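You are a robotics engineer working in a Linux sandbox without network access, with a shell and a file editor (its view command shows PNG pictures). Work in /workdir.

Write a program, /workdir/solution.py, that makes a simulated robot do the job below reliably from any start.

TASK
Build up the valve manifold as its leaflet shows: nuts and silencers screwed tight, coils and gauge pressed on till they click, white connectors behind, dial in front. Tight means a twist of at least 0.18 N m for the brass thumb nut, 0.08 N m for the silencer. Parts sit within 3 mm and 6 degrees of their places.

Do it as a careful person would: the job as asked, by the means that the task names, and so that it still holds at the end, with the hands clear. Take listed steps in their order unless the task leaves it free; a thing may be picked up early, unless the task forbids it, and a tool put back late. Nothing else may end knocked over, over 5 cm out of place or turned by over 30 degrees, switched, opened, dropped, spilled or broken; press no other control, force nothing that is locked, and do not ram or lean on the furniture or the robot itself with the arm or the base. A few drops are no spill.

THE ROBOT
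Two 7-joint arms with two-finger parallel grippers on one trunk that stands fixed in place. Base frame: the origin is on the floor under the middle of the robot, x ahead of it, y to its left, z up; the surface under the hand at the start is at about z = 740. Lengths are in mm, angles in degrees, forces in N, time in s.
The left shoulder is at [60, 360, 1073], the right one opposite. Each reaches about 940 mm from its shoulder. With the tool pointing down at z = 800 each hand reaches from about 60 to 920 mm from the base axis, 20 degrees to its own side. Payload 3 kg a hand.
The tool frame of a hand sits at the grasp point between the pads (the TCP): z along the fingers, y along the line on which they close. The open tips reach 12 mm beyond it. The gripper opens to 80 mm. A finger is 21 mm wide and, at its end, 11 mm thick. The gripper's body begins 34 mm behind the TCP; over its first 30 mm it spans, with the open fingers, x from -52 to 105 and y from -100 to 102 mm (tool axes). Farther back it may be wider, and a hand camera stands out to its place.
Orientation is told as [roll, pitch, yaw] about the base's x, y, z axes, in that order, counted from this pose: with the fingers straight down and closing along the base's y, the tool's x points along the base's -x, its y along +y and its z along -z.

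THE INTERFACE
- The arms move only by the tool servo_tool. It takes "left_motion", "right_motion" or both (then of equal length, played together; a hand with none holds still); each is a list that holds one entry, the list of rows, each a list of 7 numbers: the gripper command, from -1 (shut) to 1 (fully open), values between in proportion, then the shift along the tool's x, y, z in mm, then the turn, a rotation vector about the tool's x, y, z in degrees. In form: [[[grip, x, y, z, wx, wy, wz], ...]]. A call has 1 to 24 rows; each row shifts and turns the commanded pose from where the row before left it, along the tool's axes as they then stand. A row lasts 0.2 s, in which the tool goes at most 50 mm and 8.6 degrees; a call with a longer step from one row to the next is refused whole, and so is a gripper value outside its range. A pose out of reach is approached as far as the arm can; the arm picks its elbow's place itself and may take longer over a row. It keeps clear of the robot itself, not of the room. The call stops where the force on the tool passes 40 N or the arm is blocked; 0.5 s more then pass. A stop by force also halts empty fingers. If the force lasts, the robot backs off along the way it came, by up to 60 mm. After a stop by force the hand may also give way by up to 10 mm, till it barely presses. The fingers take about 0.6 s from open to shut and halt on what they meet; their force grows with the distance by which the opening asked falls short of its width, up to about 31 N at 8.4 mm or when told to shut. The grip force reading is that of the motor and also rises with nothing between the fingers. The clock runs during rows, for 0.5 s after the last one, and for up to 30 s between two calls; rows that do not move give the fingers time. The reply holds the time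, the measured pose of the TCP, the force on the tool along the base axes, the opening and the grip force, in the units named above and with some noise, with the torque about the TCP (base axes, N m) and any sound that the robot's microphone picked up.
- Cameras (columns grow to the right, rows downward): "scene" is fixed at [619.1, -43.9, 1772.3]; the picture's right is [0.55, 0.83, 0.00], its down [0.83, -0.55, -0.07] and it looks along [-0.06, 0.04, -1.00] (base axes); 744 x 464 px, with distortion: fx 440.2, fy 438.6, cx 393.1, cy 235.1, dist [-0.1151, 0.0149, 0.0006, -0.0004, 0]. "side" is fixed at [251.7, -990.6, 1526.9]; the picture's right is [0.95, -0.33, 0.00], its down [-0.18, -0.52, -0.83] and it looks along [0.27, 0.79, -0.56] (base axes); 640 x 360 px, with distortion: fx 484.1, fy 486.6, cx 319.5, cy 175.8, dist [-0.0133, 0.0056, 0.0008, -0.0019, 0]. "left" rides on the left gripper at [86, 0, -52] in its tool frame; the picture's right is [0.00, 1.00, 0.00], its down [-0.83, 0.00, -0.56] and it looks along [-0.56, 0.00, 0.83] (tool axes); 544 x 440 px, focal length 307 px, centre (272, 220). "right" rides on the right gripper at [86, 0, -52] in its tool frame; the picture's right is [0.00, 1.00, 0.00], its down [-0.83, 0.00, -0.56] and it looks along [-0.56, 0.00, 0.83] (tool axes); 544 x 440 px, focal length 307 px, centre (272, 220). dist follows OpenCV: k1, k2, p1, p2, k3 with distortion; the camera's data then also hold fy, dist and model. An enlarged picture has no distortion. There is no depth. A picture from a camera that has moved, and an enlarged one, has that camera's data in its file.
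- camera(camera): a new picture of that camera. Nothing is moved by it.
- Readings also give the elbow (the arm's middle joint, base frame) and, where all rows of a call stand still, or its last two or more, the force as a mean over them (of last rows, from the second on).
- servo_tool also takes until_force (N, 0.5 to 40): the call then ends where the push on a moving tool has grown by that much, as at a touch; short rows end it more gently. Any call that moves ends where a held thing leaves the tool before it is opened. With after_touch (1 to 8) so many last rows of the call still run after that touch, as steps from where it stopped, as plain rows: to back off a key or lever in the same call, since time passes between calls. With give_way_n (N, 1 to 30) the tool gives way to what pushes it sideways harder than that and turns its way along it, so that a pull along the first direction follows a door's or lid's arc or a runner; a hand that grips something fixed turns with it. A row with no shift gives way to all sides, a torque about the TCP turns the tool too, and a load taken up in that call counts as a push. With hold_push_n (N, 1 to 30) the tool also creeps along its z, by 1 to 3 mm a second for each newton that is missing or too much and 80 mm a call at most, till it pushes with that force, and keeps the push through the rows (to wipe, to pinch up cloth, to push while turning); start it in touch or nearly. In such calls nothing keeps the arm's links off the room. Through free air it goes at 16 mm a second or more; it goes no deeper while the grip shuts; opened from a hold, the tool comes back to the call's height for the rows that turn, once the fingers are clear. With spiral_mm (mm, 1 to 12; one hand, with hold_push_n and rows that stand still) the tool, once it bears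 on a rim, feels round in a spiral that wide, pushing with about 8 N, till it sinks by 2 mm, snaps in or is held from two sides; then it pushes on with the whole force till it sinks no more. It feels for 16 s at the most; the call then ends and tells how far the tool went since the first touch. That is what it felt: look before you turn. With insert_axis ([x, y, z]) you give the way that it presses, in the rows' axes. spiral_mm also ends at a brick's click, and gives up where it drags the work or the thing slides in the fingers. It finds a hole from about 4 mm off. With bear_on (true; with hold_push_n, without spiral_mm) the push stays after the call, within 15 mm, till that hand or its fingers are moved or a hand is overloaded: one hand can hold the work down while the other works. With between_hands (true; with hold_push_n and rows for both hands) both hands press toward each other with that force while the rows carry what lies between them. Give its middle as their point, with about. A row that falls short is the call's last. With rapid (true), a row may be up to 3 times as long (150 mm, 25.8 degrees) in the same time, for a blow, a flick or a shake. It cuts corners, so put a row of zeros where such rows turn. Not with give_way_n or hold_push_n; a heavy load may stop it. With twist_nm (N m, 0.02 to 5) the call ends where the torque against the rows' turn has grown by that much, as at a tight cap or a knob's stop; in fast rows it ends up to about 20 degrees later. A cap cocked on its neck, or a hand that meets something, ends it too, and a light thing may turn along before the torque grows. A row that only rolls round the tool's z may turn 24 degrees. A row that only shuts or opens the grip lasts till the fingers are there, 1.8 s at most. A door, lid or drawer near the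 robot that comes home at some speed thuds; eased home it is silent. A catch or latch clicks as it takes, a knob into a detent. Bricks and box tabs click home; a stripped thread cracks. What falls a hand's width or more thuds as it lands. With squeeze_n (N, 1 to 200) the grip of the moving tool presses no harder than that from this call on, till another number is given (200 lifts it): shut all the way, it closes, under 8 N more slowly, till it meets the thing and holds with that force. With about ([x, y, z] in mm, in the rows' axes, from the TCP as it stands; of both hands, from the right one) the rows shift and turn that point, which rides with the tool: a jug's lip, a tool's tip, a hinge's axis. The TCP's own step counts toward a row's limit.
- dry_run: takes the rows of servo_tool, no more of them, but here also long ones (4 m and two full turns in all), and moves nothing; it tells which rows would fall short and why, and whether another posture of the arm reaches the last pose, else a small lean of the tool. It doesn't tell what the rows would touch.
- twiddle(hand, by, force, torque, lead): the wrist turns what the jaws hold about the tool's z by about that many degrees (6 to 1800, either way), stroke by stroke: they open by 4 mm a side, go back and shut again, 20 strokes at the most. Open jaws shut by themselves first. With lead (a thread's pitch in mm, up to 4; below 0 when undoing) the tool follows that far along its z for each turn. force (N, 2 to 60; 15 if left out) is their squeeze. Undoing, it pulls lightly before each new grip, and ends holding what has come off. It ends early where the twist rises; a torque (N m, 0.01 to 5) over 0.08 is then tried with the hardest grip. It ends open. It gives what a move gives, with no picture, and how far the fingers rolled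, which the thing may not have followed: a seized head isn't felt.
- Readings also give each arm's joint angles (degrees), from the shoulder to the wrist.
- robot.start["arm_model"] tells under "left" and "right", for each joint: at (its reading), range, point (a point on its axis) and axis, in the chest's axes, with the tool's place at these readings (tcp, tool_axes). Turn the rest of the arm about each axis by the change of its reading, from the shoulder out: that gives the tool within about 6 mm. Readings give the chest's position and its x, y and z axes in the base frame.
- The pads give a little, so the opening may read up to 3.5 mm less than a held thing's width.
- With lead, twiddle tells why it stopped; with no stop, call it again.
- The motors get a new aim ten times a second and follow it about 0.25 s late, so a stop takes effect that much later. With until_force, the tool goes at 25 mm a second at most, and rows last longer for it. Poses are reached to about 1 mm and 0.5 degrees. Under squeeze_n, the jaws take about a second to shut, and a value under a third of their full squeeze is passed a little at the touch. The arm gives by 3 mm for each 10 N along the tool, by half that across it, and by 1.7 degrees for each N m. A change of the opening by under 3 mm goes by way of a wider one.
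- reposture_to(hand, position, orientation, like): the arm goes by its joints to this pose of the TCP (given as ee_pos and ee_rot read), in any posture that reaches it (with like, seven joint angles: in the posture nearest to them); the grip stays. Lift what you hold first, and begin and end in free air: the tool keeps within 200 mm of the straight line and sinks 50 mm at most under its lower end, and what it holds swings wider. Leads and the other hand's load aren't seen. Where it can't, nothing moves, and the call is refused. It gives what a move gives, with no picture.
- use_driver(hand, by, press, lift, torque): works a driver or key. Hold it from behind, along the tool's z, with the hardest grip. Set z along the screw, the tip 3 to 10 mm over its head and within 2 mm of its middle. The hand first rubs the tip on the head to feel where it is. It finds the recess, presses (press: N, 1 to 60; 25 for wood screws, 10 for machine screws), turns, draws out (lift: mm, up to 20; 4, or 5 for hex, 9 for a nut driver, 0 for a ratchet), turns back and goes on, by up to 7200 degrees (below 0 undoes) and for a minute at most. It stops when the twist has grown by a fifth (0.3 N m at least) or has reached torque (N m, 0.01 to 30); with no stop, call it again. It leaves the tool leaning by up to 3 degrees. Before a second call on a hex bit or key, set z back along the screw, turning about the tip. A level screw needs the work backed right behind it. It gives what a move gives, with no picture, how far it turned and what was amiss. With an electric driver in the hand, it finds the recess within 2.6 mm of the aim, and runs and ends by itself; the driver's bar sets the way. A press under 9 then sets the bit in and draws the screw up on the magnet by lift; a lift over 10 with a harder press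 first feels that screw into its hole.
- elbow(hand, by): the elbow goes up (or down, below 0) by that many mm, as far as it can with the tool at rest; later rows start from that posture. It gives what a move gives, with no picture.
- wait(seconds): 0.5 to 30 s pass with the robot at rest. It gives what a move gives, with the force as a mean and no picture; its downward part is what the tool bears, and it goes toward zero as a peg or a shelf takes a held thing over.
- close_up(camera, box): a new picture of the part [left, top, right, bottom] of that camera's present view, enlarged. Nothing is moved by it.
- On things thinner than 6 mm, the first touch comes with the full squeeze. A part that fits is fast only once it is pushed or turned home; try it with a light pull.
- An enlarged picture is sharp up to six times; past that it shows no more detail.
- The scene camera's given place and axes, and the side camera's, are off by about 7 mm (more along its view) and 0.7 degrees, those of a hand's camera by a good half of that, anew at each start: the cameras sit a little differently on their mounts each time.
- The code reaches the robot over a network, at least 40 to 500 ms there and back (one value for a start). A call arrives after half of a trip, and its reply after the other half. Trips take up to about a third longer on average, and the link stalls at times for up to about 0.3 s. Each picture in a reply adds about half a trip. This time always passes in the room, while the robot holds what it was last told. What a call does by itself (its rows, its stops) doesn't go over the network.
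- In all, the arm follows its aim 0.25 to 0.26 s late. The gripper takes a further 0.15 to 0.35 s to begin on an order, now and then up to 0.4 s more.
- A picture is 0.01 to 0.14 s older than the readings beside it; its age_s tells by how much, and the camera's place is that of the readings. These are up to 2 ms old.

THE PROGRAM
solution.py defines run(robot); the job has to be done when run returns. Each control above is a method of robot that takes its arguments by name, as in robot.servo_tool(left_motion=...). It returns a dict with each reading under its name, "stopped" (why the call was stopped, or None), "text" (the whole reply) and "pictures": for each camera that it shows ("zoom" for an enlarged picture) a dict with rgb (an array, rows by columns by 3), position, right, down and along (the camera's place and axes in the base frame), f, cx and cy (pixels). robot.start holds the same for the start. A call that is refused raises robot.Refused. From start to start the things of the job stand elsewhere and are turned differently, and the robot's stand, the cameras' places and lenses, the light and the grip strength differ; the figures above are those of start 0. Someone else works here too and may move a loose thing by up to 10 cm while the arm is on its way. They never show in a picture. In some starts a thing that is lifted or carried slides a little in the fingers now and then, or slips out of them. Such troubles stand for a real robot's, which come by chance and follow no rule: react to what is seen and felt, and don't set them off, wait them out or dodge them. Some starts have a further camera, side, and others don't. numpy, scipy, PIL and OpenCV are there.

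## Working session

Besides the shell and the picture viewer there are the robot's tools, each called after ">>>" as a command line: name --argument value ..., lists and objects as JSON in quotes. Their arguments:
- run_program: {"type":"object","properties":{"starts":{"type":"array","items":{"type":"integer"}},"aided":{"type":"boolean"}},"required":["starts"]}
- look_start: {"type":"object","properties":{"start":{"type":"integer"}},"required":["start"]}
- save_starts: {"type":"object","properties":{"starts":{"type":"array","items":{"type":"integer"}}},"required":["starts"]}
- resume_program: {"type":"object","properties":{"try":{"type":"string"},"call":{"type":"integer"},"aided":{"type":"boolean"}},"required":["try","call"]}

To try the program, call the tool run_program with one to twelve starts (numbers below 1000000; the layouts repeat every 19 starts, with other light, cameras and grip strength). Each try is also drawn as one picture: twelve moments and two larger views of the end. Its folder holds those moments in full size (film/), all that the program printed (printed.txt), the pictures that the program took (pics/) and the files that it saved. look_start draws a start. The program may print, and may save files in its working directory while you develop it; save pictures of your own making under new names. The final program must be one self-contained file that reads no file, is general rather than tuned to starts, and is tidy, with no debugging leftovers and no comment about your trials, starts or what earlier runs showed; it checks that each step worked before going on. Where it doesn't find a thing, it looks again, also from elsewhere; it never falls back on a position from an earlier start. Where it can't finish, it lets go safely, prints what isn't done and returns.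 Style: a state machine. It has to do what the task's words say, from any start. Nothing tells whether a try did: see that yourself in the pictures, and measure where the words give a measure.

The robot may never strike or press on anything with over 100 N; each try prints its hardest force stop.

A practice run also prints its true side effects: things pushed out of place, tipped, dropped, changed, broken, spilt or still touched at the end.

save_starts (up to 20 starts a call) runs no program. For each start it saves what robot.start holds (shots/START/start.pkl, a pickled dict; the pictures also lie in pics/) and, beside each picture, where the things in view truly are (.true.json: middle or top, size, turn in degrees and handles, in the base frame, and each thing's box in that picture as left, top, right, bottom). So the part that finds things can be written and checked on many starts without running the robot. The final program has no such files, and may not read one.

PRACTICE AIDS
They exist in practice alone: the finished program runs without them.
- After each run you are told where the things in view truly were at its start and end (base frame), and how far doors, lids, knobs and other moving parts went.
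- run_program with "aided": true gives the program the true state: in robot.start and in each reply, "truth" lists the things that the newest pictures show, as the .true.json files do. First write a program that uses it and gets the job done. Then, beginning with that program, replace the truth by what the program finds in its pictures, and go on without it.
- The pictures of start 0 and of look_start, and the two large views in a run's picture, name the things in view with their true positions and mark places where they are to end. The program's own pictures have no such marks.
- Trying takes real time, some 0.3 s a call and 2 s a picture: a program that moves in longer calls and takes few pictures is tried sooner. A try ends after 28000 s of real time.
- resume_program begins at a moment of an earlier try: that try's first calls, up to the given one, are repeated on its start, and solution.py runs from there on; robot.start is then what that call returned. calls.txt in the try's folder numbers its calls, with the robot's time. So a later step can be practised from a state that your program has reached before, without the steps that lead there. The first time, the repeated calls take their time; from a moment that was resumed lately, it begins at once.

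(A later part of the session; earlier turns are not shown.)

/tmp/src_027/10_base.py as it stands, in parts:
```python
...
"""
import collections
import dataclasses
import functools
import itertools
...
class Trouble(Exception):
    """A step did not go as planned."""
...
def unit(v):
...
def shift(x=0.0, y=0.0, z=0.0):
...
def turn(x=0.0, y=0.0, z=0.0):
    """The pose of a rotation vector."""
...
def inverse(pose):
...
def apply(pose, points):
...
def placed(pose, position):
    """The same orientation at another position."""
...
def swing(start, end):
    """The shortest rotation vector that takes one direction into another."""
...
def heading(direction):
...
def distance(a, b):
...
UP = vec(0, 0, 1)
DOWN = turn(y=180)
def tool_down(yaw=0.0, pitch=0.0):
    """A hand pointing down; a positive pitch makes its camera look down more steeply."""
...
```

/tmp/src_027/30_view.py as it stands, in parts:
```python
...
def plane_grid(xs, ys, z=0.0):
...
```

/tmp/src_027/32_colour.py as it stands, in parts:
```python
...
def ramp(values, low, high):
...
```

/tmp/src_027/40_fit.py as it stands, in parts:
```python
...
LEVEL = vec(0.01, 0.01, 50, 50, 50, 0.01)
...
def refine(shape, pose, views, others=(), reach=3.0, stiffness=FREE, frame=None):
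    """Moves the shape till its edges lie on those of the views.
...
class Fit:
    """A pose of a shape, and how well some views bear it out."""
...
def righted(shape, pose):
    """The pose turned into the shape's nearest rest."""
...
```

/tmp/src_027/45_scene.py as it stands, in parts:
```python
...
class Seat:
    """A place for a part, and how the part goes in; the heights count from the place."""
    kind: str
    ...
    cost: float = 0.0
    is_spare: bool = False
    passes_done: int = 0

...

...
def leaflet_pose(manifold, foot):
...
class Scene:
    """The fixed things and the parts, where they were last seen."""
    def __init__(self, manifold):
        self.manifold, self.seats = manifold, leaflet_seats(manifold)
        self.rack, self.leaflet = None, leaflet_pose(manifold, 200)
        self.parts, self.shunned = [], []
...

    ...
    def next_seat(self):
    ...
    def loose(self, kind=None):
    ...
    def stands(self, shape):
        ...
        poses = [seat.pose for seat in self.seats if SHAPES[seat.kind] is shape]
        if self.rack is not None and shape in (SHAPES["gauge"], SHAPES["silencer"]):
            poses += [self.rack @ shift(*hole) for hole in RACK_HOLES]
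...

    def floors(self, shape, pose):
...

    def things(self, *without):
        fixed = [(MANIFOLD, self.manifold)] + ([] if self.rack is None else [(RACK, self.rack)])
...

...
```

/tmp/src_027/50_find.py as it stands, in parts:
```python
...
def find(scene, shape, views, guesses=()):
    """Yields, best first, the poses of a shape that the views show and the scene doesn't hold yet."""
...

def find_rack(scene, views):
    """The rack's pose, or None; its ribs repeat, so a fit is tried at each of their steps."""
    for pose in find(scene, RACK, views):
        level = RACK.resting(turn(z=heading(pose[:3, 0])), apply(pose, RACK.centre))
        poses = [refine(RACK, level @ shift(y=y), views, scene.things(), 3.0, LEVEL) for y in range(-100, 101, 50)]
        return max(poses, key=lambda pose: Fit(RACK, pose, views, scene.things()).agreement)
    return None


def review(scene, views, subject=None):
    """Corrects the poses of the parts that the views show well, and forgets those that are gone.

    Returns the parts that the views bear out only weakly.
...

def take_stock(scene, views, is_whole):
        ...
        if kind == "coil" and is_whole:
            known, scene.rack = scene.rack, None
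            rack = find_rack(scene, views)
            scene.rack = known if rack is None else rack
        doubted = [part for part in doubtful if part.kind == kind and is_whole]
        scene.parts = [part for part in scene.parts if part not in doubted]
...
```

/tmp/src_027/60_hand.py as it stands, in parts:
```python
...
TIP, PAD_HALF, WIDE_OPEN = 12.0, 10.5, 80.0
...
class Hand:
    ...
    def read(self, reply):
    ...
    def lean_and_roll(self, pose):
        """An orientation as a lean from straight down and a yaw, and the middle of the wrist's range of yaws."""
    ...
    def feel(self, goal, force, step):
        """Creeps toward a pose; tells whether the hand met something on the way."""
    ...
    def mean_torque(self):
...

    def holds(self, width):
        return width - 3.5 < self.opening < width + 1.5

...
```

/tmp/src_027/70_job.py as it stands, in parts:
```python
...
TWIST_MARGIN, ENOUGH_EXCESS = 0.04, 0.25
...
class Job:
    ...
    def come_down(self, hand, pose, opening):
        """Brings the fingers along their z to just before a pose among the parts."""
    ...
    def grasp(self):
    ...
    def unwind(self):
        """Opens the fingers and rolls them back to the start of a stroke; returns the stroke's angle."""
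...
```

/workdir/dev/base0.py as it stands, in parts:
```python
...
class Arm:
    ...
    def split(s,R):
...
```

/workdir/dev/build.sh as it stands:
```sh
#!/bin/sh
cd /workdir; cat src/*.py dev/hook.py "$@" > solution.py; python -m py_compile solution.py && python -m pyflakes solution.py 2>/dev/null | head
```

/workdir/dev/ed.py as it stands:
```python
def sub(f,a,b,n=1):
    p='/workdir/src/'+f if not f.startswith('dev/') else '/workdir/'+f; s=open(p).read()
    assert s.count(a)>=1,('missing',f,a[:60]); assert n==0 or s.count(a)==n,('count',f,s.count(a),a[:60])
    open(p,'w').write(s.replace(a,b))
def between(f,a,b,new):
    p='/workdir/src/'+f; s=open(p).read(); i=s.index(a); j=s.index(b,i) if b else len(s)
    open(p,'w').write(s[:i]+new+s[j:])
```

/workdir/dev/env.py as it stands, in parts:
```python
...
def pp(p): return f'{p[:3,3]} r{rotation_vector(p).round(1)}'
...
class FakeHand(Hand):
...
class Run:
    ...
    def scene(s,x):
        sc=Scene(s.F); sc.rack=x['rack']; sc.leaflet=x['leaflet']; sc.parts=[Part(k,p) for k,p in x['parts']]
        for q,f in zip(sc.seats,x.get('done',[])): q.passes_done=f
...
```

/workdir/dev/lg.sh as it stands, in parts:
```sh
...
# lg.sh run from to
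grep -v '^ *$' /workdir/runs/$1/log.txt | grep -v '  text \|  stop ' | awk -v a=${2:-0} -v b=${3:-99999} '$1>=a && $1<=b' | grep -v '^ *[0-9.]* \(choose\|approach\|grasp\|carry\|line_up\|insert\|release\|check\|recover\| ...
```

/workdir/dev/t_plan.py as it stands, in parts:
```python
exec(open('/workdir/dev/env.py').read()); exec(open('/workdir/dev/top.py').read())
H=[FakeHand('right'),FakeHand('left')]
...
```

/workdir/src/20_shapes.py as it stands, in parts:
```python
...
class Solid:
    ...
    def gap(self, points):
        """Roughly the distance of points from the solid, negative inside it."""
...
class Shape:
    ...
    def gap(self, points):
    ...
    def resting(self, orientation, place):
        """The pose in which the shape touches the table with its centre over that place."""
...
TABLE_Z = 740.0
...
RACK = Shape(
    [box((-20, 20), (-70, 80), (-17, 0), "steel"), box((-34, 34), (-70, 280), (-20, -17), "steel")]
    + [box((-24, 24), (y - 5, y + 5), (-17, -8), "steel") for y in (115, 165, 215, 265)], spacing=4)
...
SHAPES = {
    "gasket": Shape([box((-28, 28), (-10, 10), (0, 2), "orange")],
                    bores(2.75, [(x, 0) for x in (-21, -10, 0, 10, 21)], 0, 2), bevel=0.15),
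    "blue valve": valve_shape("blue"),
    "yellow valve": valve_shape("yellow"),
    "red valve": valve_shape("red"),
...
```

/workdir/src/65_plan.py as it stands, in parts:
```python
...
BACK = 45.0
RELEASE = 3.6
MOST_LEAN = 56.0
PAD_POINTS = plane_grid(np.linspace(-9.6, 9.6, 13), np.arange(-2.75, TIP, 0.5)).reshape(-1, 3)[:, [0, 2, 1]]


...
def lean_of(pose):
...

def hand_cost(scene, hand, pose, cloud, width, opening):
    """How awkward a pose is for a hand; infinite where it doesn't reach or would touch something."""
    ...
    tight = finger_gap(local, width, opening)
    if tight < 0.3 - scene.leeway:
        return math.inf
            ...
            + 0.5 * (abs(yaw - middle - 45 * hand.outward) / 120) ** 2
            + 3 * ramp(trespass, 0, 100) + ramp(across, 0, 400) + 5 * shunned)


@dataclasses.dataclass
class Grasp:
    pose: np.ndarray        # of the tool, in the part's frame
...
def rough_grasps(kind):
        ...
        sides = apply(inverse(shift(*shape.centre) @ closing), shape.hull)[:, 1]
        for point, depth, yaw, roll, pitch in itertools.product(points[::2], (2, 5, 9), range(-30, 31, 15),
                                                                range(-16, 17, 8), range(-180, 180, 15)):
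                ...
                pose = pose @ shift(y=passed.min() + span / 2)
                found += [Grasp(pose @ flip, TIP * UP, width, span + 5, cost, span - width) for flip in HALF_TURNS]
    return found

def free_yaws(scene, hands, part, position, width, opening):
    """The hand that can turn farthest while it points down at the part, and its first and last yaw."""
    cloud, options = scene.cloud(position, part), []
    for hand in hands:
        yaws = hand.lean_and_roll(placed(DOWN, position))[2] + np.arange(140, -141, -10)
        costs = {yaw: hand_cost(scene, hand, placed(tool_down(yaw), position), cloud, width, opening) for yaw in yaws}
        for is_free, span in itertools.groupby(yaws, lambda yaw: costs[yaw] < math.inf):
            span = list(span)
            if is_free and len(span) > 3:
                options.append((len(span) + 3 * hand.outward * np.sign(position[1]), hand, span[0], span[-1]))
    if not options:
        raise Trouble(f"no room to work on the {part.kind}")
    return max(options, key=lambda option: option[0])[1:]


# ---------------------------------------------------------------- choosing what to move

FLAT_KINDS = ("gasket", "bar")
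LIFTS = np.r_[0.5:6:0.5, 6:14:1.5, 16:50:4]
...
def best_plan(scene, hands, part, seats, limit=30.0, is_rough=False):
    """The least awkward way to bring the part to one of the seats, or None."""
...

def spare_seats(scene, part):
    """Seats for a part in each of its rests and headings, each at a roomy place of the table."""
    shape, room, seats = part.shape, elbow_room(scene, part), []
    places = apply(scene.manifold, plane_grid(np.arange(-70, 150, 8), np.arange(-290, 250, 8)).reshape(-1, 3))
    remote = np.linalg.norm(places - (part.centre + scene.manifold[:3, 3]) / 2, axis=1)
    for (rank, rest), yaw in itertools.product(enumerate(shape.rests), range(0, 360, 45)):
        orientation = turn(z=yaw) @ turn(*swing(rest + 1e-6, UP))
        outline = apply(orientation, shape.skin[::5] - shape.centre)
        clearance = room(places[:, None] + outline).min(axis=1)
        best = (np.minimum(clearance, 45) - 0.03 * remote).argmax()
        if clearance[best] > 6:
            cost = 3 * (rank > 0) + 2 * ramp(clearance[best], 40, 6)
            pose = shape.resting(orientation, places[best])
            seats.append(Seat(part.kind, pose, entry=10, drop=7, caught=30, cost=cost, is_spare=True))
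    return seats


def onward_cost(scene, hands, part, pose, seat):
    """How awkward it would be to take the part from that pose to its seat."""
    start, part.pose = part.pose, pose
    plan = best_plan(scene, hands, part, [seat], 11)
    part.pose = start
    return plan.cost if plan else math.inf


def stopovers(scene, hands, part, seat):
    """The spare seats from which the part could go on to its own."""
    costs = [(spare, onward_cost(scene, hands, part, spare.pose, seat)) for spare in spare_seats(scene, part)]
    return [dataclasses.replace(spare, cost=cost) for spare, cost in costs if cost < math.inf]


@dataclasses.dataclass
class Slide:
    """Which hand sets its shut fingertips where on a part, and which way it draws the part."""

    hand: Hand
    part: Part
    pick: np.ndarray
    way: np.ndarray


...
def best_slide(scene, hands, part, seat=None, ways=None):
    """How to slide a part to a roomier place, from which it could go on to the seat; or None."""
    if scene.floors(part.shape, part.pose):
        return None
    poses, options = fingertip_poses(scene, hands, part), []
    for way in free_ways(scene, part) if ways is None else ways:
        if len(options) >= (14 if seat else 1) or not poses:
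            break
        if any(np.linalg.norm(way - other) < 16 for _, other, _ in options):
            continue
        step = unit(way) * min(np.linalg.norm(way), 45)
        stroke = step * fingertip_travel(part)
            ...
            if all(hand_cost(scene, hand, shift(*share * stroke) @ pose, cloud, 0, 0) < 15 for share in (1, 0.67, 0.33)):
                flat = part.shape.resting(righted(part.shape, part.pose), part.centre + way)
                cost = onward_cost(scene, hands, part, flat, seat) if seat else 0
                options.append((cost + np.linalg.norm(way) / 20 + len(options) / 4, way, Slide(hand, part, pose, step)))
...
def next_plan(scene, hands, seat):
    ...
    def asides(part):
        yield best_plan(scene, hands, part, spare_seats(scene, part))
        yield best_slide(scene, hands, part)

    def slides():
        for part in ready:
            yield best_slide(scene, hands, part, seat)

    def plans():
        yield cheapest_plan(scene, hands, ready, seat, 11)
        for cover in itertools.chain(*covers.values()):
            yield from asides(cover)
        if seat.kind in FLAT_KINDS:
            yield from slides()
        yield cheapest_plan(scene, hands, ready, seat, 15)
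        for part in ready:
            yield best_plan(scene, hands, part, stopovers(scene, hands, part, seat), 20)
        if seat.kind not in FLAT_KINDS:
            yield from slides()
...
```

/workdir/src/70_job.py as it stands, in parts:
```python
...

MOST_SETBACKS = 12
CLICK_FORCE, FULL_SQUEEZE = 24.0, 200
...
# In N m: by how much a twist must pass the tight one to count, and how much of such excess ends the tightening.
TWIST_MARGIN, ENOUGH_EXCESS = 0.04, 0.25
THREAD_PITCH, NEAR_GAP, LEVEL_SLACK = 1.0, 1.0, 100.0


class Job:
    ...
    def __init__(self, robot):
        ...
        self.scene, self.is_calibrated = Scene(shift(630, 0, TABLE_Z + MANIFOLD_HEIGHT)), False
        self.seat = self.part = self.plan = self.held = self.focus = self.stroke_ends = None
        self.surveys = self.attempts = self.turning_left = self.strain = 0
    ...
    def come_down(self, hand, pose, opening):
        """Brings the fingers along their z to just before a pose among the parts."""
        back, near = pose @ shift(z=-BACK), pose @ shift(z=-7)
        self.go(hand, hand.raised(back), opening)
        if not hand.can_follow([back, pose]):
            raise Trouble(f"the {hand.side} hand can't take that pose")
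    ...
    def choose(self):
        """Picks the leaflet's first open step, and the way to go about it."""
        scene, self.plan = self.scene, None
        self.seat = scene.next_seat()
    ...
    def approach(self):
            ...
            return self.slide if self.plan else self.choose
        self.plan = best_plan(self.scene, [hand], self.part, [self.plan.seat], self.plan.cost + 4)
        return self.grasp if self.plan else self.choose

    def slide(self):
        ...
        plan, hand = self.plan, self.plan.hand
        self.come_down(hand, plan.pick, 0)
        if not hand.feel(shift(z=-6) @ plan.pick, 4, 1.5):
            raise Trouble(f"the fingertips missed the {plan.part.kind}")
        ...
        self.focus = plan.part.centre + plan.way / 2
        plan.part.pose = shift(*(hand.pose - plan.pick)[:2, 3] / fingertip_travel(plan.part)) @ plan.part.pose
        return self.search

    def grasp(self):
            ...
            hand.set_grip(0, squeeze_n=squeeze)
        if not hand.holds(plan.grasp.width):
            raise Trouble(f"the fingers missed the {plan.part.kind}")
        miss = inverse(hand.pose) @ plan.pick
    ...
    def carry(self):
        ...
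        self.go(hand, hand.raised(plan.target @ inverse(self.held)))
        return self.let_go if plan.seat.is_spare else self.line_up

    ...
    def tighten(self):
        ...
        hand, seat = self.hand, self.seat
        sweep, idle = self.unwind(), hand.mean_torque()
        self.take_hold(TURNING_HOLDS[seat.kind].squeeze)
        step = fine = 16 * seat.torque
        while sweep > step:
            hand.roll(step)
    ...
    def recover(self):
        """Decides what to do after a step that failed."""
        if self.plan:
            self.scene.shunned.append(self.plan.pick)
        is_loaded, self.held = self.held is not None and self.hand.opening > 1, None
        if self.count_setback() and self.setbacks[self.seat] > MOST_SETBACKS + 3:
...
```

```bash
cd /workdir; ls runs/027_start14; grep -h "  stop " runs/02[5-7]_start*/log.txt | grep -v "push\|twist\|torque" | cut -c1-170 | tr -s ' ' | sed 's/^ *[0-9.]* //' | cut -c1-100 | sed 's/row [0-9]*/row/; s/\[.*//' | sort | uniq -c | sort -rn | head; grep -n -B12 -A4 "40 N\|force limit\|force on" runs/027_start14/log.txt | cut -c1-220 | head -60; cat runs/027_start14/printed.txt | tail
```

```text
calls.txt
data.pkl
film
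film.png
log.txt
pics
printed.txt
solution.py
    217 stop left stopped in row (left hand): the force on the tool changed by as much 
    145 stop right stopped in row (right hand): the force on the tool changed by as muc 
     39 stop left stopped in row (left hand): the force on the tool changed by as muc 
     20 stop right stopped in row (right hand): the force on the tool changed by as mu 
      3 stop left stopped in row (left hand): the force on the tool passed its limit a 
      1 stop right stopped in row (right hand): the held thing left the tool; the comma 
24- 104.4     stock 17 rack [170.77 -47.12 -12.2 ] r[ 0.2 -0.1 -0.1] leaflet [236.   0. -32.] r[-0. 18. -0.] cpu 63 v [11, 12, 13, 14, 15, 16, 17, 18]
25- 104.4 search
26- 150.4     also silencer  [169.8  -46.69 -12.21] r[-0.  -0.  93.2] d [-0.52  0.3   0.  ] 91.8 a 0.35 v [19, 20, 21]
27- 150.4     stock 17 rack [170.77 -47.12 -12.2 ] r[ 0.2 -0.1 -0.1] leaflet [236.   0. -32.] r[-0. 18. -0.] cpu 15 v [19, 20, 21]
28- 150.4 choose
29- 150.4    0 gasket left cost 2.1 w 20 30 G [-0.  0. 12.] r[  0. 180.   0.] lean 0 0  out  cpu 6.7
30- 150.4     joints [[-9, 58, 36, 64, -33, 67, -64], [1, -22, -7, 153, -4, 49, -3]]
31- 150.4 approach
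32- 185.2     SUBJ gasket  [ -7.35 265.   -32.03] r[-0.  -0.  99.7] d [ 0.1   0.33 -0.03] 0.0 a 0.73 v [22, 23]
33- 185.2    0 gasket left cost 2.1 w 20 30 G [-0.  0. 12.] r[  0. 180.   0.] lean 0 0  out  cpu 3.6
34- 185.2 grasp
35- 204.3     feel 3 False miss [-0.42 -0.09  0.84] F [1.8 1.  2.2] w 29.8
36: 205.9       stop left stopped in row 1 (left hand): the force on the tool passed its limit a [ 0.5 -0.2  0.4]
37- 205.9     grip 0 {'squeeze_n': 5} -> 22.3 0.3 [ 0.5 -0.2  0.4]
38- 207.8     grip 0 {'squeeze_n': 200} -> 19.0 37.1 [-0.2  0.9 -0.1]
39- 207.8 carry
40- 219.7 line_up
41- 222.9     held d [0.06 0.35 1.18] r [-0.1  0.4  0.1] a 0.66 v 24
42- 222.9 insert
43: 228.5       stop left stopped in row 6 (left hand): the force on the tool changed by as much [0.4 0.6 0. ]
44- 228.5     feel 4 True miss [-0.01  0.27  8.35] F [0.4 0.6 0. ] w 19.0
45- 232.4     rub [1. 0.] [-0.13 53.29  1.15] r[ 0.1  0.1 -0.2] [-2.5 -0.1  2.9]
46: 233.8       stop left stopped in row 3 (left hand): the force on the tool changed by as much [ 0.   0.2 -0.2]
47- 233.8     feel 4 True miss [-0.21 -0.63  2.75] F [ 0.   0.2 -0.2] w 19.0
48- 233.8     at [-0.21 -0.59  1.25] r[ 0.2  0.  -0.1] 
49- 233.8 release
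50- 236.4 check
--
55- 250.6 approach
56- 262.1     SUBJ gasket  [ 47.39 140.96 -31.94] r[ 0.  -0.  88.7] d [-0.19  0.3   0.07] 0.1 a 0.67 v [27, 28]
57- 262.1     also nut  [ 84.08 157.6  -32.01] r[ -0.    0.  -78.4] d [-0.5   0.14  0.01] 90.7 a 0.64 v [27, 28]
58- 262.1    1 gasket left cost 2.0 w 56 66 G [-0.  5. 12.] r[-127.3  127.3    0. ] lean 0 0  out  cpu 3.0
59- 262.1 grasp
60- 275.4     feel 3 False miss [ 0.35 -0.08  0.96] F [-1.8  0.5  1.9] w 65.5
61- 278.4     grip 0 {'squeeze_n': 5} -> 55.9 4.2 [0.  1.6 4.6]
62- 279.8     grip 0 {'squeeze_n': 200} -> 55.5 34.9 [0.3 1.  4.1]
63- 279.8 carry
64- 291.8 line_up
65- 295.1     held d [ 0.3  -0.05  0.13] r [-0.2  0.1  0.1] a 0.66 v 29
66- 295.1 insert
67: 302.7       stop left stopped in row 10 (left hand): the force on the tool changed by as muc [-0.4 -0.1  0.5]
68- 302.7     feel 4 True miss [0.37 0.06 1.5 ] F [-0.4 -0.1  0.5] w 55.5
69- 302.7     at [-0.37 -0.01 -0.02] r[0.2 0.  0. ] 
70- 302.7 release
71- 305.6 check
72- 318.6     SUBJ gasket  [ 0.19 17.93 -0.01] r[   0.     0.  -179.9] d [ 0.19 -0.07 -0.01] 0.1 a 0.75 v [30, 31]
73- 318.6 choose
74- 318.6    2 bar right cost 3.4 w 18 28 G [-0.   -1.62 16.27] r[-123.4  123.4    8.1] lean 8 7 ASIDE [  10.   -290.    -31.98] r[ 0. -0. 90.] out  cpu 7.4
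75- 318.6     joints [[-38, -25, 33, 152, 17, 51, -19], [32, 36, 3, 94, -2, 50, 35]]
76- 318.6 approach
77- 343.0     SUBJ bar  [-64.49 209.26 -29.6 ] r[   3.9    0.2 -173.7] d [-0.04  0.23  2.37] 2.6 a 0.52 v [32, 33]
78- 343.0    2 bar right cost 2.8 w 18 28 G [ 0.    1.35 14.27] r[123.4 123.4  -8.1] lean 8 7 ASIDE [  10.   -290.    -31.98] r[ 0. -0. 90.] out  cpu 2.4
79- 343.0 grasp
80: 355.9       stop right stopped in row 7 (right hand): the force on the tool changed by as muc [-1.2 -1.   0.3]
81- 355.9     feel 3 True miss [ 0.65 -0.29  0.46] F [-1.2 -1.   0.3] w 28.3
82- 359.1     grip 0 {'squeeze_n': 5} -> 17.9 3.7 [0.9 0.3 0.1]
83- 360.6     grip 0 {'squeeze_n': 200} -> 17.4 37.2 [ 0.5 -0.1  1. ]
84- 360.6 carry
85- 375.3 let_go
86: 384.3       stop right stopped in row 12 (right hand): the force on the tool changed by as mu [ 0.3  0.6 -0.2]
not done: the red valve at [  0. -54.   2.] on the manifold
not done: the bar at [-16.   0.  26.] on the manifold
not done: the nut at [-16.  86.  34.] on the manifold
not done: the nut at [-16. -86.  34.] on the manifold
not done: the coil at [14. 54. 26.] on the manifold
not done: the coil at [14. 18. 26.] on the manifold
not done: the coil at [ 14. -54.  26.] on the manifold
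not done: the gauge at [  8. 127.   0.] on the manifold
not done: the silencer at [  12. -124.    0.] on the manifold
not done: the silencer at [  12. -170.    0.] on the manifold
```

```bash
cd /workdir; cat > /tmp/e2.py <<'E'
exec(open('/workdir/dev/ed.py').read())
# rough grasps
sub('65_plan.py','itertools.product(points[::2], (2, 5, 9)','itertools.product(points, (2, 5, 9)')
sub('65_plan.py','''                found += [Grasp(pose @ flip, TIP * UP, width, span + 5, cost, span - width) for flip in HALF_TURNS]''',
'''                found += [Grasp(pose @ flip, TIP * UP, width, span + 5, cost, max(span - width, 1)) for flip in HALF_TURNS]''')
sub('60_hand.py','''    def holds(self, width):
        return width - 3.5 < self.opening < width + 1.5''','''    def holds(self, width, slack=0.0):
        return width - 3.5 - slack < self.opening < width + 1.5 + slack''')
sub('70_job.py','''        if not hand.holds(plan.grasp.width):
            raise Trouble(f"the fingers missed''','''        if not hand.holds(plan.grasp.width, plan.grasp.slack):
            raise Trouble(f"the fingers missed''')
sub('70_job.py','''        self.plan = best_plan(self.scene, [hand], self.part, [self.plan.seat], self.plan.cost + 4)
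''','''        seats = spare_seats(self.scene, self.part) if self.plan.grasp.slack else [self.plan.seat]
        self.plan = best_plan(self.scene, [hand], self.part, seats, self.plan.cost + 4, self.plan.grasp.slack > 0)
''')
# margins for turning
sub('65_plan.py','def hand_cost(scene, hand, pose, cloud, width, opening):','def hand_cost(scene, hand, pose, cloud, width, opening, margin=0.3):')
sub('65_plan.py','if tight < 0.3 - scene.leeway:','if tight < margin - scene.leeway:')
sub('65_plan.py','+ 5 * shunned)','+ SHUNNED_COST * shunned)')
sub('65_plan.py','MOST_LEAN = 56.0\n','MOST_LEAN = 56.0\nSHUNNED_COST = 5.0\n')
between('65_plan.py','def free_yaws(','# ---------------------------------------------------------------- choosing what to move','''def free_yaws(scene, hands, part, position, width, opening):
    """The hand that can turn farthest while it points down at the part, and its first and last yaw."""
    cloud, options = scene.cloud(position, part), []
    for margin, limit in ((2.2, SHUNNED_COST), (0.3, math.inf)):
        for hand in hands:
            yaws = hand.lean_and_roll(placed(DOWN, position))[2] + np.arange(140, -141, -10)
            costs = {yaw: hand_cost(scene, hand, placed(tool_down(yaw), position), cloud, width, opening, margin)
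                     for yaw in yaws}
            for is_free, span in itertools.groupby(yaws, lambda yaw: costs[yaw] < limit):
                span = list(span)
                if is_free and len(span) > 3:
                    options.append((len(span) + 3 * hand.outward * np.sign(position[1]), hand, span[0], span[-1]))
        if options:
            return max(options, key=lambda option: option[0])[1:]
    raise Trouble(f"no room to work on the {part.kind}")


''')
# spare seats
between('65_plan.py','def spare_seats(','@dataclasses.dataclass\nclass Slide','''def spare_seats(scene, part):
    """Seats for a part in each of its rests and headings, each at a roomy place of the table.

    A flat part may also be let go as it leans now, and the gauge may wait upright in the last socket.
    """
    shape, room, seats = part.shape, elbow_room(scene, part), []
    places = apply(scene.manifold, plane_grid(np.arange(-70, 150, 8), np.arange(-290, 250, 8)).reshape(-1, 3))
    remote = np.linalg.norm(places - (part.centre + scene.manifold[:3, 3]) / 2, axis=1)
    rests = list(shape.rests) + [part.pose[2, :3]] * bool(part.kind in FLAT_KINDS and abs(part.pose[2, 2]) < 0.995)
    for (rank, rest), yaw in itertools.product(enumerate(rests), range(0, 360, 45)):
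        orientation = turn(z=yaw) @ turn(*swing(rest + 1e-6, UP))
        outline = apply(orientation, shape.skin[::5] - shape.centre)
        clearance = room(places[:, None] + outline).min(axis=1)
        best = (np.minimum(clearance, 45) - 0.03 * remote).argmax()
        if clearance[best] > 6:
            cost = 3 * (rank > 0) + 2 * ramp(clearance[best], 40, 6)
            pose = shape.resting(orientation, places[best])
            seats.append(Seat(part.kind, pose, entry=10, drop=7, caught=30, cost=cost, is_on_table=True))
    if part.kind == "gauge" and not scene.floors(shape, part.pose) & {scene.manifold[2, 3]}:
        seats += [Seat(part.kind, scene.seats[-1].pose @ turn(z=yaw), entry=16, drop=1, caught=6) for yaw in (0, 90, -90)]
    return seats


def onward_cost(scene, hands, part, pose, seat):
    """How awkward it would be to take the part to its seat, once it has come to rest from that pose."""
    start = part.pose
    part.pose = pose if scene.floors(part.shape, pose) else part.shape.resting(righted(part.shape, pose), apply(pose, part.shape.centre))
    plan = best_plan(scene, hands, part, [seat], 11)
    part.pose = start
    return plan.cost if plan else math.inf


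def stopovers(scene, hands, part, seat):
    """The spare seats from which the part could go on to its own."""
    costs = [(spare, onward_cost(scene, hands, part, spare.pose, seat)) for spare in spare_seats(scene, part)]
    return [dataclasses.replace(spare, cost=cost) for spare, cost in costs if cost < math.inf]


def plans_aside(scene, hands, part, seats, limit):
    """Yields the best plan with a square grasp, and for a flat part then that with a rough one."""
    for is_rough in (False, True) if part.kind in FLAT_KINDS else (False,):
        yield best_plan(scene, hands, part, seats, limit, is_rough)


def hindrances(scene, hands, part):
    """Yields the loose neighbours but for which the part could be set aside."""
    skin, seats = apply(part.pose, part.shape.skin), spare_seats(scene, part)
    gaps = {other: other.shape.gap(apply(inverse(other.pose), skin)).min() for other in scene.loose() if other is not part}
    for other in sorted(gaps, key=gaps.get):
        if gaps[other] < (130 if apply(other.pose, other.shape.corners)[:, 2].max() > TABLE_Z + 35 else 35):
            without = copy.copy(scene)
            without.parts = [kept for kept in scene.parts if kept is not other]
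            if any(plans_aside(without, hands, part, seats, 15)):
                yield other


''')
sub('10_base.py','import collections\n','import collections\nimport copy\n')
sub('45_scene.py','    is_spare: bool = False','    is_on_table: bool = False')
sub('70_job.py','plan.seat.is_spare','plan.seat.is_on_table')
sub('45_scene.py','''        if self.rack is not None and shape in''','''        if shape is SHAPES["gauge"]:
            poses.append(self.seats[-1].pose)
        if self.rack is not None and shape in''')
sub('65_plan.py','''                flat = part.shape.resting(righted(part.shape, part.pose), part.centre + way)
                cost = onward_cost(scene, hands, part, flat, seat) if seat else 0''','''                cost = onward_cost(scene, hands, part, shift(*way) @ part.pose, seat) if seat else 0''')
sub('65_plan.py','''    """How to slide a part to a roomier place, from which it could go on to the seat; or None."""
    if scene.floors(part.shape, part.pose):
        return None
''','''    """How to slide a part to a roomier place, from which it could go on to the seat; or None.

    A part that bears on the rack can drag it along, so that is a last resort, and done only a short way.
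    """
    is_on_rack = scene.bears_on_rack(part)
    if scene.floors(part.shape, part.pose) or is_on_rack and (not scene.leeway or distance(scene.rack, scene.rack_home) > 10):
        return None
''')
sub('65_plan.py','step = unit(way) * min(np.linalg.norm(way), 45)','step = unit(way) * min(np.linalg.norm(way), 22 if is_on_rack else 45)')
sub('65_plan.py','''        for part in ready:
            yield best_plan(scene, hands, part, stopovers(scene, hands, part, seat), 20)
        if seat.kind not in FLAT_KINDS:
            yield from slides()
''','''        for part in ready:
            yield from plans_aside(scene, hands, part, stopovers(scene, hands, part, seat), 20)
        if seat.kind not in FLAT_KINDS:
            yield from slides()
        for part in ready:
            for other in hindrances(scene, hands, part):
                yield from asides(other)
''')
sub('65_plan.py','''        yield best_plan(scene, hands, part, spare_seats(scene, part))
        yield best_slide(scene, hands, part)
''','''        yield from plans_aside(scene, hands, part, spare_seats(scene, part), 30)
        yield best_slide(scene, hands, part)
''')
sub('45_scene.py','''        self.rack, self.leaflet = None, leaflet_pose(manifold, 200)''','''        self.rack, self.rack_home, self.leaflet = None, None, leaflet_pose(manifold, 200)''')
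sub('45_scene.py','''    def things(self, *without):''','''    def bears_on_rack(self, part):
        return self.rack is not None and RACK.gap(apply(inverse(self.rack) @ part.pose, part.shape.skin)).min() < 1

    def things(self, *without):''')
between('50_find.py','def find_rack(','def review(','''def find_rack(scene, views):
    """Finds the rack afresh; its ribs repeat, so a fit is tried at each of their steps, and turned round."""
    starts, scene.rack = [] if scene.rack is None else [scene.rack], None
    for pose in itertools.islice(find(scene, RACK, views), 1):
        starts += [RACK.resting(turn(z=heading(pose[:3, 0])) @ twin, apply(pose, RACK.centre)) @ shift(y=y)
                   for twin in HALF_TURNS for y in range(-100, 101, 50)]
    poses = [refine(RACK, start, views, scene.things(), 3.0, LEVEL) for start in starts]
    scene.rack = max(poses, key=lambda pose: Fit(RACK, pose, views, scene.things()).agreement, default=None)
    scene.rack_home = scene.rack if scene.rack_home is None else scene.rack_home


''')
sub('50_find.py','''            known, scene.rack = scene.rack, None
            rack = find_rack(scene, views)
            scene.rack = known if rack is None else rack
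''','''            find_rack(scene, views)
''')
sub('70_job.py','''        self.come_down(hand, plan.pick, 0)
        if not hand.feel(shift(z=-6)''','''        may_drag_rack = self.scene.bears_on_rack(plan.part)
        self.come_down(hand, plan.pick, 0)
        if not hand.feel(shift(z=-6)''')
sub('70_job.py','''@ plan.part.pose
        return self.search
''','''@ plan.part.pose
        return self.survey if may_drag_rack else self.search
''')
# shunning
sub('70_job.py','''        back, near = pose @ shift(z=-BACK), pose @ shift(z=-7)
''','''        back, near = pose @ shift(z=-BACK), pose @ shift(z=-7)
        self.tried, self.focus = pose, pose[:3, 3]
''')
sub('70_job.py','''        if self.plan:
            self.scene.shunned.append(self.plan.pick)
''','''        if self.tried is not None:
            self.scene.shunned.append(self.tried)
''')
sub('70_job.py','scene, self.plan = self.scene, None','scene, self.plan, self.tried = self.scene, None, None')
sub('70_job.py','self.seat = self.part = self.plan = self.held = self.focus = self.stroke_ends = None','self.seat = self.part = self.plan = self.tried = self.held = self.focus = self.stroke_ends = None')
sub('70_job.py','''        sweep, idle = self.unwind(), hand.mean_torque()
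''','''        sweep, idle = self.unwind(), hand.mean_torque()
        if abs(idle) > MOST_IDLE_TWIST:
            raise Trouble(f"the open fingers touch something beside the {seat.kind}")
''')
sub('70_job.py','''TWIST_MARGIN, ENOUGH_EXCESS = 0.04, 0.25
''','''TWIST_MARGIN, ENOUGH_EXCESS = 0.04, 0.25
MOST_IDLE_TWIST = 0.06
''')
sub('70_job.py','MOST_SETBACKS = 12','MOST_SETBACKS = 18')
sub('dev/env.py',"sc.rack=x['rack'];","sc.rack=sc.rack_home=x['rack'];")
E
python /tmp/e2.py; python -m pyflakes <(cat src/*.py); for r in 026_start0 026_start3 026_start4 027_start1 027_start7 027_start18; do grep -B1 "grip 0 {'squeeze_n': \(200\|26\)}" runs/$r/log.txt | grep " torque " | awk '{printf $3" "}'; echo; done
cat > /tmp/c7.py <<'E'
exec(open('/workdir/dev/env.py').read())
H=[FakeHand('right'),FakeHand('left')]
for name,t in [x.split('@') for x in sys.argv[1:]]:
    R=Run(name); s=[s for s in R.snaps if s['tag']=='reviewed' and s['t']<=float(t)][-1]; sc=R.scene(s); print(name)
    for i in range(9):
        seat=sc.next_seat()
        if seat.kind!='gasket': break
        t0=time.time(); p=next_plan(sc,H,seat)
        if not p: print('NONE'); break
        if isinstance(p,Slide): print('  slide',p.part.kind,p.way); p.part.pose=shift(*p.way)@p.part.pose; continue
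        print('  ',p.part.kind,round(p.cost,1),p.grasp.width,round(p.grasp.opening),round(p.grasp.slack),p.hand.side,'lean',round(lean_of(p.pick)),round(lean_of(p.target@p.grasp.pose)),pp(inverse(sc.manifold)@p.target),round(time.time()-t0),flush=True)
        p.part.pose=p.part.shape.resting(righted(p.part.shape,p.target),apply(p.target,p.part.shape.centre)) if p.seat.is_on_table else p.target
E
export OMP_NUM_THREADS=1; python /tmp/c7.py 027_start5@900 027_start12@714 > /tmp/o1 2>&1 & python /tmp/c7.py 027_start14@530 027_start18@445 > /tmp/o2 2>&1; wait; cat /tmp/o1 /tmp/o2
```

```text
0.005 -0.0 
0.018 0.002 
-0.01 0.025 
-0.008 -0.022 -0.01 -0.023 0.005 0.002 0.003 
-0.01 -0.02 -0.008 -0.178 0.005 -0.015 0.0 
0.008 0.012 -0.143 0.005 -0.015 0.005 
027_start5
   gauge 0.9 40 50 0 right lean 0 0 [  12. -170.    0.] r[0. 0. 0.] 80
   gasket 10.2 56 66 0 left lean 25 25 [-70.22 222.03 -28.72] r[ -8.6  11.6 -89.7] 41
   gasket 1.5 20 30 0 right lean 0 0 [  0. -54.   0.] r[0. 0. 0.] 1
027_start12
  slide gasket [20.   34.64  0.  ]
  slide gasket [ 0. 15.  0.]
   gasket 7.5 56 66 0 left lean 9 22 [  0. -54.   0.] r[0. 0. 0.] 3
027_start14
   gauge 1.6 40 50 0 right lean 15 15 [  12. -170.    0.] r[0. 0. 0.] 97
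   gasket 7.5 20 34 9 left lean 31 31 [-46.06 230.28 -25.21] r[17.1 -2.9 44.6] 51
   gasket 1.5 20 30 0 right lean 0 0 [  0. -54.   0.] r[0. 0. 0.] 1
027_start18
   gauge 1.6 40 50 0 left lean 8 8 [  12. -170.    0.] r[  0.   0. -90.] 56
   gasket 2.3 56 66 0 left lean 0 0 [  0. -54.   0.] r[0. 0. 0.] 1
python3.13: No module named pyflakes
```

```bash
cd /workdir; cat > /tmp/e3.py <<'E'
exec(open('/workdir/dev/ed.py').read())
sub('45_scene.py','''        return self.rack is not None and RACK.gap(apply(inverse(self.rack) @ part.pose, part.shape.skin)).min() < 1
''','''        sunk = apply(shift(z=-3) @ part.pose, part.shape.skin)
        return self.rack is not None and RACK.gap(apply(inverse(self.rack), sunk)).min() < -0.3
''')
E
python /tmp/e3.py; cat > dev/early.py <<'E'


_open=Scene.open_seats
Scene.open_seats=lambda s:[q for q in _open(s) if s.seats.index(q) in (0,1,2,3,14)]
E
sed -i 's/ && python -m pyflakes.*//' dev/build.sh; OMP_NUM_THREADS=1 python /tmp/c7.py 027_start12@714; dev/build.sh dev/early.py
```

```text
027_start12
   gauge 0.3 20 30 0 right lean 0 0 [  12. -170.    0.] r[  0.   0. -90.] 67
   gasket 13.5 56 66 0 right lean 31 45 [  0. -54.   0.] r[  0.   0. 180.] 8
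```

```bash
cd /workdir; cat > /tmp/e4.py <<'E'
exec(open('/workdir/dev/ed.py').read())
sub('65_plan.py','''        yield cheapest_plan(scene, hands, ready, seat, 15)
        for part in ready:
            yield from plans_aside(scene, hands, part, stopovers(scene, hands, part, seat), 20)
''','''        for part in ready:
            stopover = plan_aside(scene, hands, part, stopovers(scene, hands, part, seat), 20)
            yield best_plan(scene, hands, part, [seat], min(stopover.cost + 3, 15) if stopover else 15) or stopover
''')
sub('65_plan.py','''        yield from plans_aside(scene, hands, part, spare_seats(scene, part), 30)''','''        yield plan_aside(scene, hands, part, spare_seats(scene, part), 30)''')
sub('65_plan.py','if any(plans_aside(without, hands, part, seats, 15)):','if plan_aside(without, hands, part, seats, 15):')
between('65_plan.py','def plans_aside(','def hindrances(','''def plan_aside(scene, hands, part, seats, limit):
    """The best plan with a square grasp, or for a flat part else that with a rough one."""
    plan = best_plan(scene, hands, part, seats, limit)
    return plan if plan or part.kind not in FLAT_KINDS else best_plan(scene, hands, part, seats, limit, True)


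''')
E
python /tmp/e4.py; OMP_NUM_THREADS=1 python /tmp/c7.py 027_start12@714; dev/build.sh dev/early.py
```

```text
027_start12
   gauge 0.3 20 30 0 right lean 0 0 [  12. -170.    0.] r[  0.   0. -90.] 67
   gasket 4.7 56 66 0 left lean 16 16 [-54.19 214.15 -29.06] r[  -8.8   15.5 -134.1] 30
   gasket 1.2 20 30 0 right lean 0 0 [  0. -54.   0.] r[0. 0. 0.] 1
```

>>> run_program --starts '[24,31,33]' --aided true

```text
start 24: the program ran to its end; ended at 1576 s after 509 calls; force stops 0; side effects: none; picture: runs/029_start24/film.png
truly, at the start (base frame, mm): valve gasket middle [702.0, 48.0, 749.0], turned 83.0 degrees; valve gasket middle [630.0, 180.0, 741.0], turned -10.0 degrees; valve gasket middle [818.0, 33.0, 744.0], turned -171.0 degrees; valve gasket middle [719.0, 91.0, 745.0], turned -29.0 degrees; blue valve middle [802.0, -375.0, 761.0], turned -87.0 degrees; yellow valve middle [675.0, -185.0, 761.0], turned -91.0 degrees; red valve middle [779.0, -281.0, 761.0], turned 60.0 degrees; blanking block middle [683.0, -118.0, 752.0], turned 109.0 degrees; clamp bar middle [689.0, 84.0, 744.0], turned 96.0 degrees; solenoid coil middle [686.0, -249.0, 752.0], turned -82.0 degrees; solenoid coil middle [714.0, -294.0, 752.0], turned 106.0 degrees; solenoid coil middle [600.0, -326.0, 752.0], turned -69.0 degrees; brass thumb nut middle [627.0, 116.0, 747.0], turned 28.0 degrees; silencer middle [780.0, -145.0, 773.0], turned 0.0 degrees; brass thumb nut middle [651.0, -318.0, 748.0], turned 79.0 degrees; silencer middle [820.0, -232.0, 751.0], turned 163.0 degrees
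truly, at the end (base frame, mm): valve gasket middle [611.0, -80.0, 773.0], turned -90.0 degrees; valve gasket middle [610.0, -44.0, 773.0], turned -90.0 degrees; valve gasket middle [541.0, 122.0, 741.0], turned 180.0 degrees; valve gasket middle [611.0, -115.0, 773.0], turned -90.0 degrees; blue valve middle [802.0, -375.0, 761.0], turned -87.0 degrees; yellow valve middle [675.0, -185.0, 761.0], turned -91.0 degrees; red valve middle [779.0, -281.0, 761.0], turned 60.0 degrees; blanking block middle [683.0, -118.0, 752.0], turned 109.0 degrees; clamp bar middle [689.0, 84.0, 744.0], turned 96.0 degrees; solenoid coil middle [686.0, -249.0, 752.0], turned -82.0 degrees; solenoid coil middle [714.0, -294.0, 752.0], turned 106.0 degrees; solenoid coil middle [600.0, -326.0, 752.0], turned -69.0 degrees; brass thumb nut middle [627.0, 116.0, 747.0], turned 28.0 degrees; silencer middle [780.0, -145.0, 773.0], turned 0.0 degrees; brass thumb nut middle [651.0, -318.0, 748.0], turned 79.0 degrees; silencer middle [820.0, -232.0, 751.0], turned 163.0 degrees
not done: the gasket at [  0. -54.   0.] on the manifold
not done: the gauge at [  8. 127.   0.] on the manifold

start 31: the program ran to its end; ended at 940 s after 343 calls; force stops 0; side effects: none; picture: runs/029_start31/film.png
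truly, at the start (base frame, mm): valve gasket middle [741.0, 67.0, 753.0], turned -156.0 degrees; valve gasket middle [657.0, 107.0, 747.0], turned 109.0 degrees; valve gasket middle [542.0, -54.0, 741.0], turned 38.0 degrees; valve gasket middle [799.0, 10.0, 745.0], turned -7.0 degrees; blue valve middle [754.0, -364.0, 761.0], turned -66.0 degrees; yellow valve middle [795.0, -303.0, 761.0], turned -110.0 degrees; red valve middle [759.0, -257.0, 761.0], turned -86.0 degrees; blanking block middle [556.0, -143.0, 752.0], turned 1.0 degrees; clamp bar middle [679.0, 75.0, 744.0], turned -83.0 degrees; solenoid coil middle [671.0, -228.0, 752.0], turned -97.0 degrees; solenoid coil middle [670.0, -274.0, 752.0], turned -65.0 degrees; solenoid coil middle [673.0, -337.0, 752.0], turned 131.0 degrees; brass thumb nut middle [625.0, 155.0, 747.0], turned -23.0 degrees; silencer middle [763.0, -145.0, 773.0], turned 0.0 degrees; brass thumb nut middle [577.0, -331.0, 747.0], turned 110.0 degrees; silencer middle [763.0, -197.0, 773.0], turned 0.0 degrees
truly, at the end (base frame, mm): valve gasket middle [610.0, -43.0, 773.0], turned -90.0 degrees; valve gasket middle [610.0, -80.0, 773.0], turned 90.0 degrees; valve gasket middle [611.0, -116.0, 773.0], turned 90.0 degrees; valve gasket middle [610.0, -151.0, 773.0], turned -90.0 degrees; blue valve middle [754.0, -364.0, 761.0], turned -66.0 degrees; yellow valve middle [795.0, -303.0, 761.0], turned -110.0 degrees; red valve middle [759.0, -257.0, 761.0], turned -86.0 degrees; blanking block middle [556.0, -143.0, 752.0], turned 1.0 degrees; clamp bar middle [679.0, 75.0, 744.0], turned -83.0 degrees; solenoid coil middle [671.0, -228.0, 752.0], turned -97.0 degrees; solenoid coil middle [670.0, -274.0, 752.0],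 turned -65.0 degrees; solenoid coil middle [673.0, -337.0, 752.0], turned 131.0 degrees; brass thumb nut middle [625.0, 155.0, 747.0], turned -23.0 degrees; silencer middle [763.0, -145.0, 773.0], turned 0.0 degrees; brass thumb nut middle [577.0, -331.0, 747.0], turned 110.0 degrees; silencer middle [763.0, -197.0, 773.0], turned 0.0 degrees
745 grasp: the fingers missed the gasket
the manifold is built up

start 33: the program ran to its end; ended at 1382 s after 409 calls; force stops 0; side effects: none; picture: runs/029_start33/film.png
truly, at the start (base frame, mm): valve gasket middle [849.0, 61.0, 752.0], turned 123.0 degrees; valve gasket middle [708.0, 93.0, 741.0], turned -1.0 degrees; valve gasket middle [653.0, 217.0, 741.0], turned -170.0 degrees; valve gasket middle [606.0, 156.0, 741.0], turned -92.0 degrees; blue valve middle [823.0, -320.0, 761.0], turned -99.0 degrees; yellow valve middle [813.0, -260.0, 761.0], turned -84.0 degrees; red valve middle [839.0, -193.0, 761.0], turned -88.0 degrees; blanking block middle [707.0, 211.0, 752.0], turned -17.0 degrees; clamp bar middle [595.0, 161.0, 746.0], turned 96.0 degrees; solenoid coil middle [745.0, -153.0, 752.0], turned -4.0 degrees; solenoid coil middle [725.0, -236.0, 752.0], turned -58.0 degrees; solenoid coil middle [753.0, -283.0, 752.0], turned -92.0 degrees; brass thumb nut middle [744.0, 110.0, 747.0], turned -19.0 degrees; silencer middle [830.0, -95.0, 773.0], turned 0.0 degrees; brass thumb nut middle [649.0, -266.0, 748.0], turned -169.0 degrees; silencer middle [830.0, -147.0, 773.0], turned 0.0 degrees
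truly, at the end (base frame, mm): valve gasket middle [844.0, 68.0, 754.0], turned -41.0 degrees; valve gasket middle [660.0, -29.0, 773.0], turned -90.0 degrees; valve gasket middle [660.0, 6.0, 773.0], turned -90.0 degrees; valve gasket middle [660.0, -66.0, 773.0], turned -90.0 degrees; blue valve middle [823.0, -320.0, 761.0], turned -99.0 degrees; yellow valve middle [813.0, -260.0, 761.0], turned -84.0 degrees; red valve middle [839.0, -193.0, 761.0], turned -88.0 degrees; blanking block middle [707.0, 211.0, 752.0], turned -17.0 degrees; clamp bar middle [671.0, -339.0, 744.0], turned 0.0 degrees; solenoid coil middle [745.0, -153.0, 752.0], turned -4.0 degrees; solenoid coil middle [725.0, -236.0, 752.0], turned -58.0 degrees; solenoid coil middle [753.0, -283.0, 752.0], turned -92.0 degrees; brass thumb nut middle [744.0, 110.0, 747.0], turned -19.0 degrees; silencer middle [832.0, -84.0, 773.0], turned -1.0 degrees; brass thumb nut middle [649.0, -266.0, 748.0], turned -169.0 degrees; silencer middle [832.0, -136.0, 773.0], turned 0.0 degrees
587 grasp: the fingers missed the gasket
not done: the gasket at [  0. -54.   0.] on the manifold
not done: the gauge at [  8. 127.   0.] on the manifold
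```

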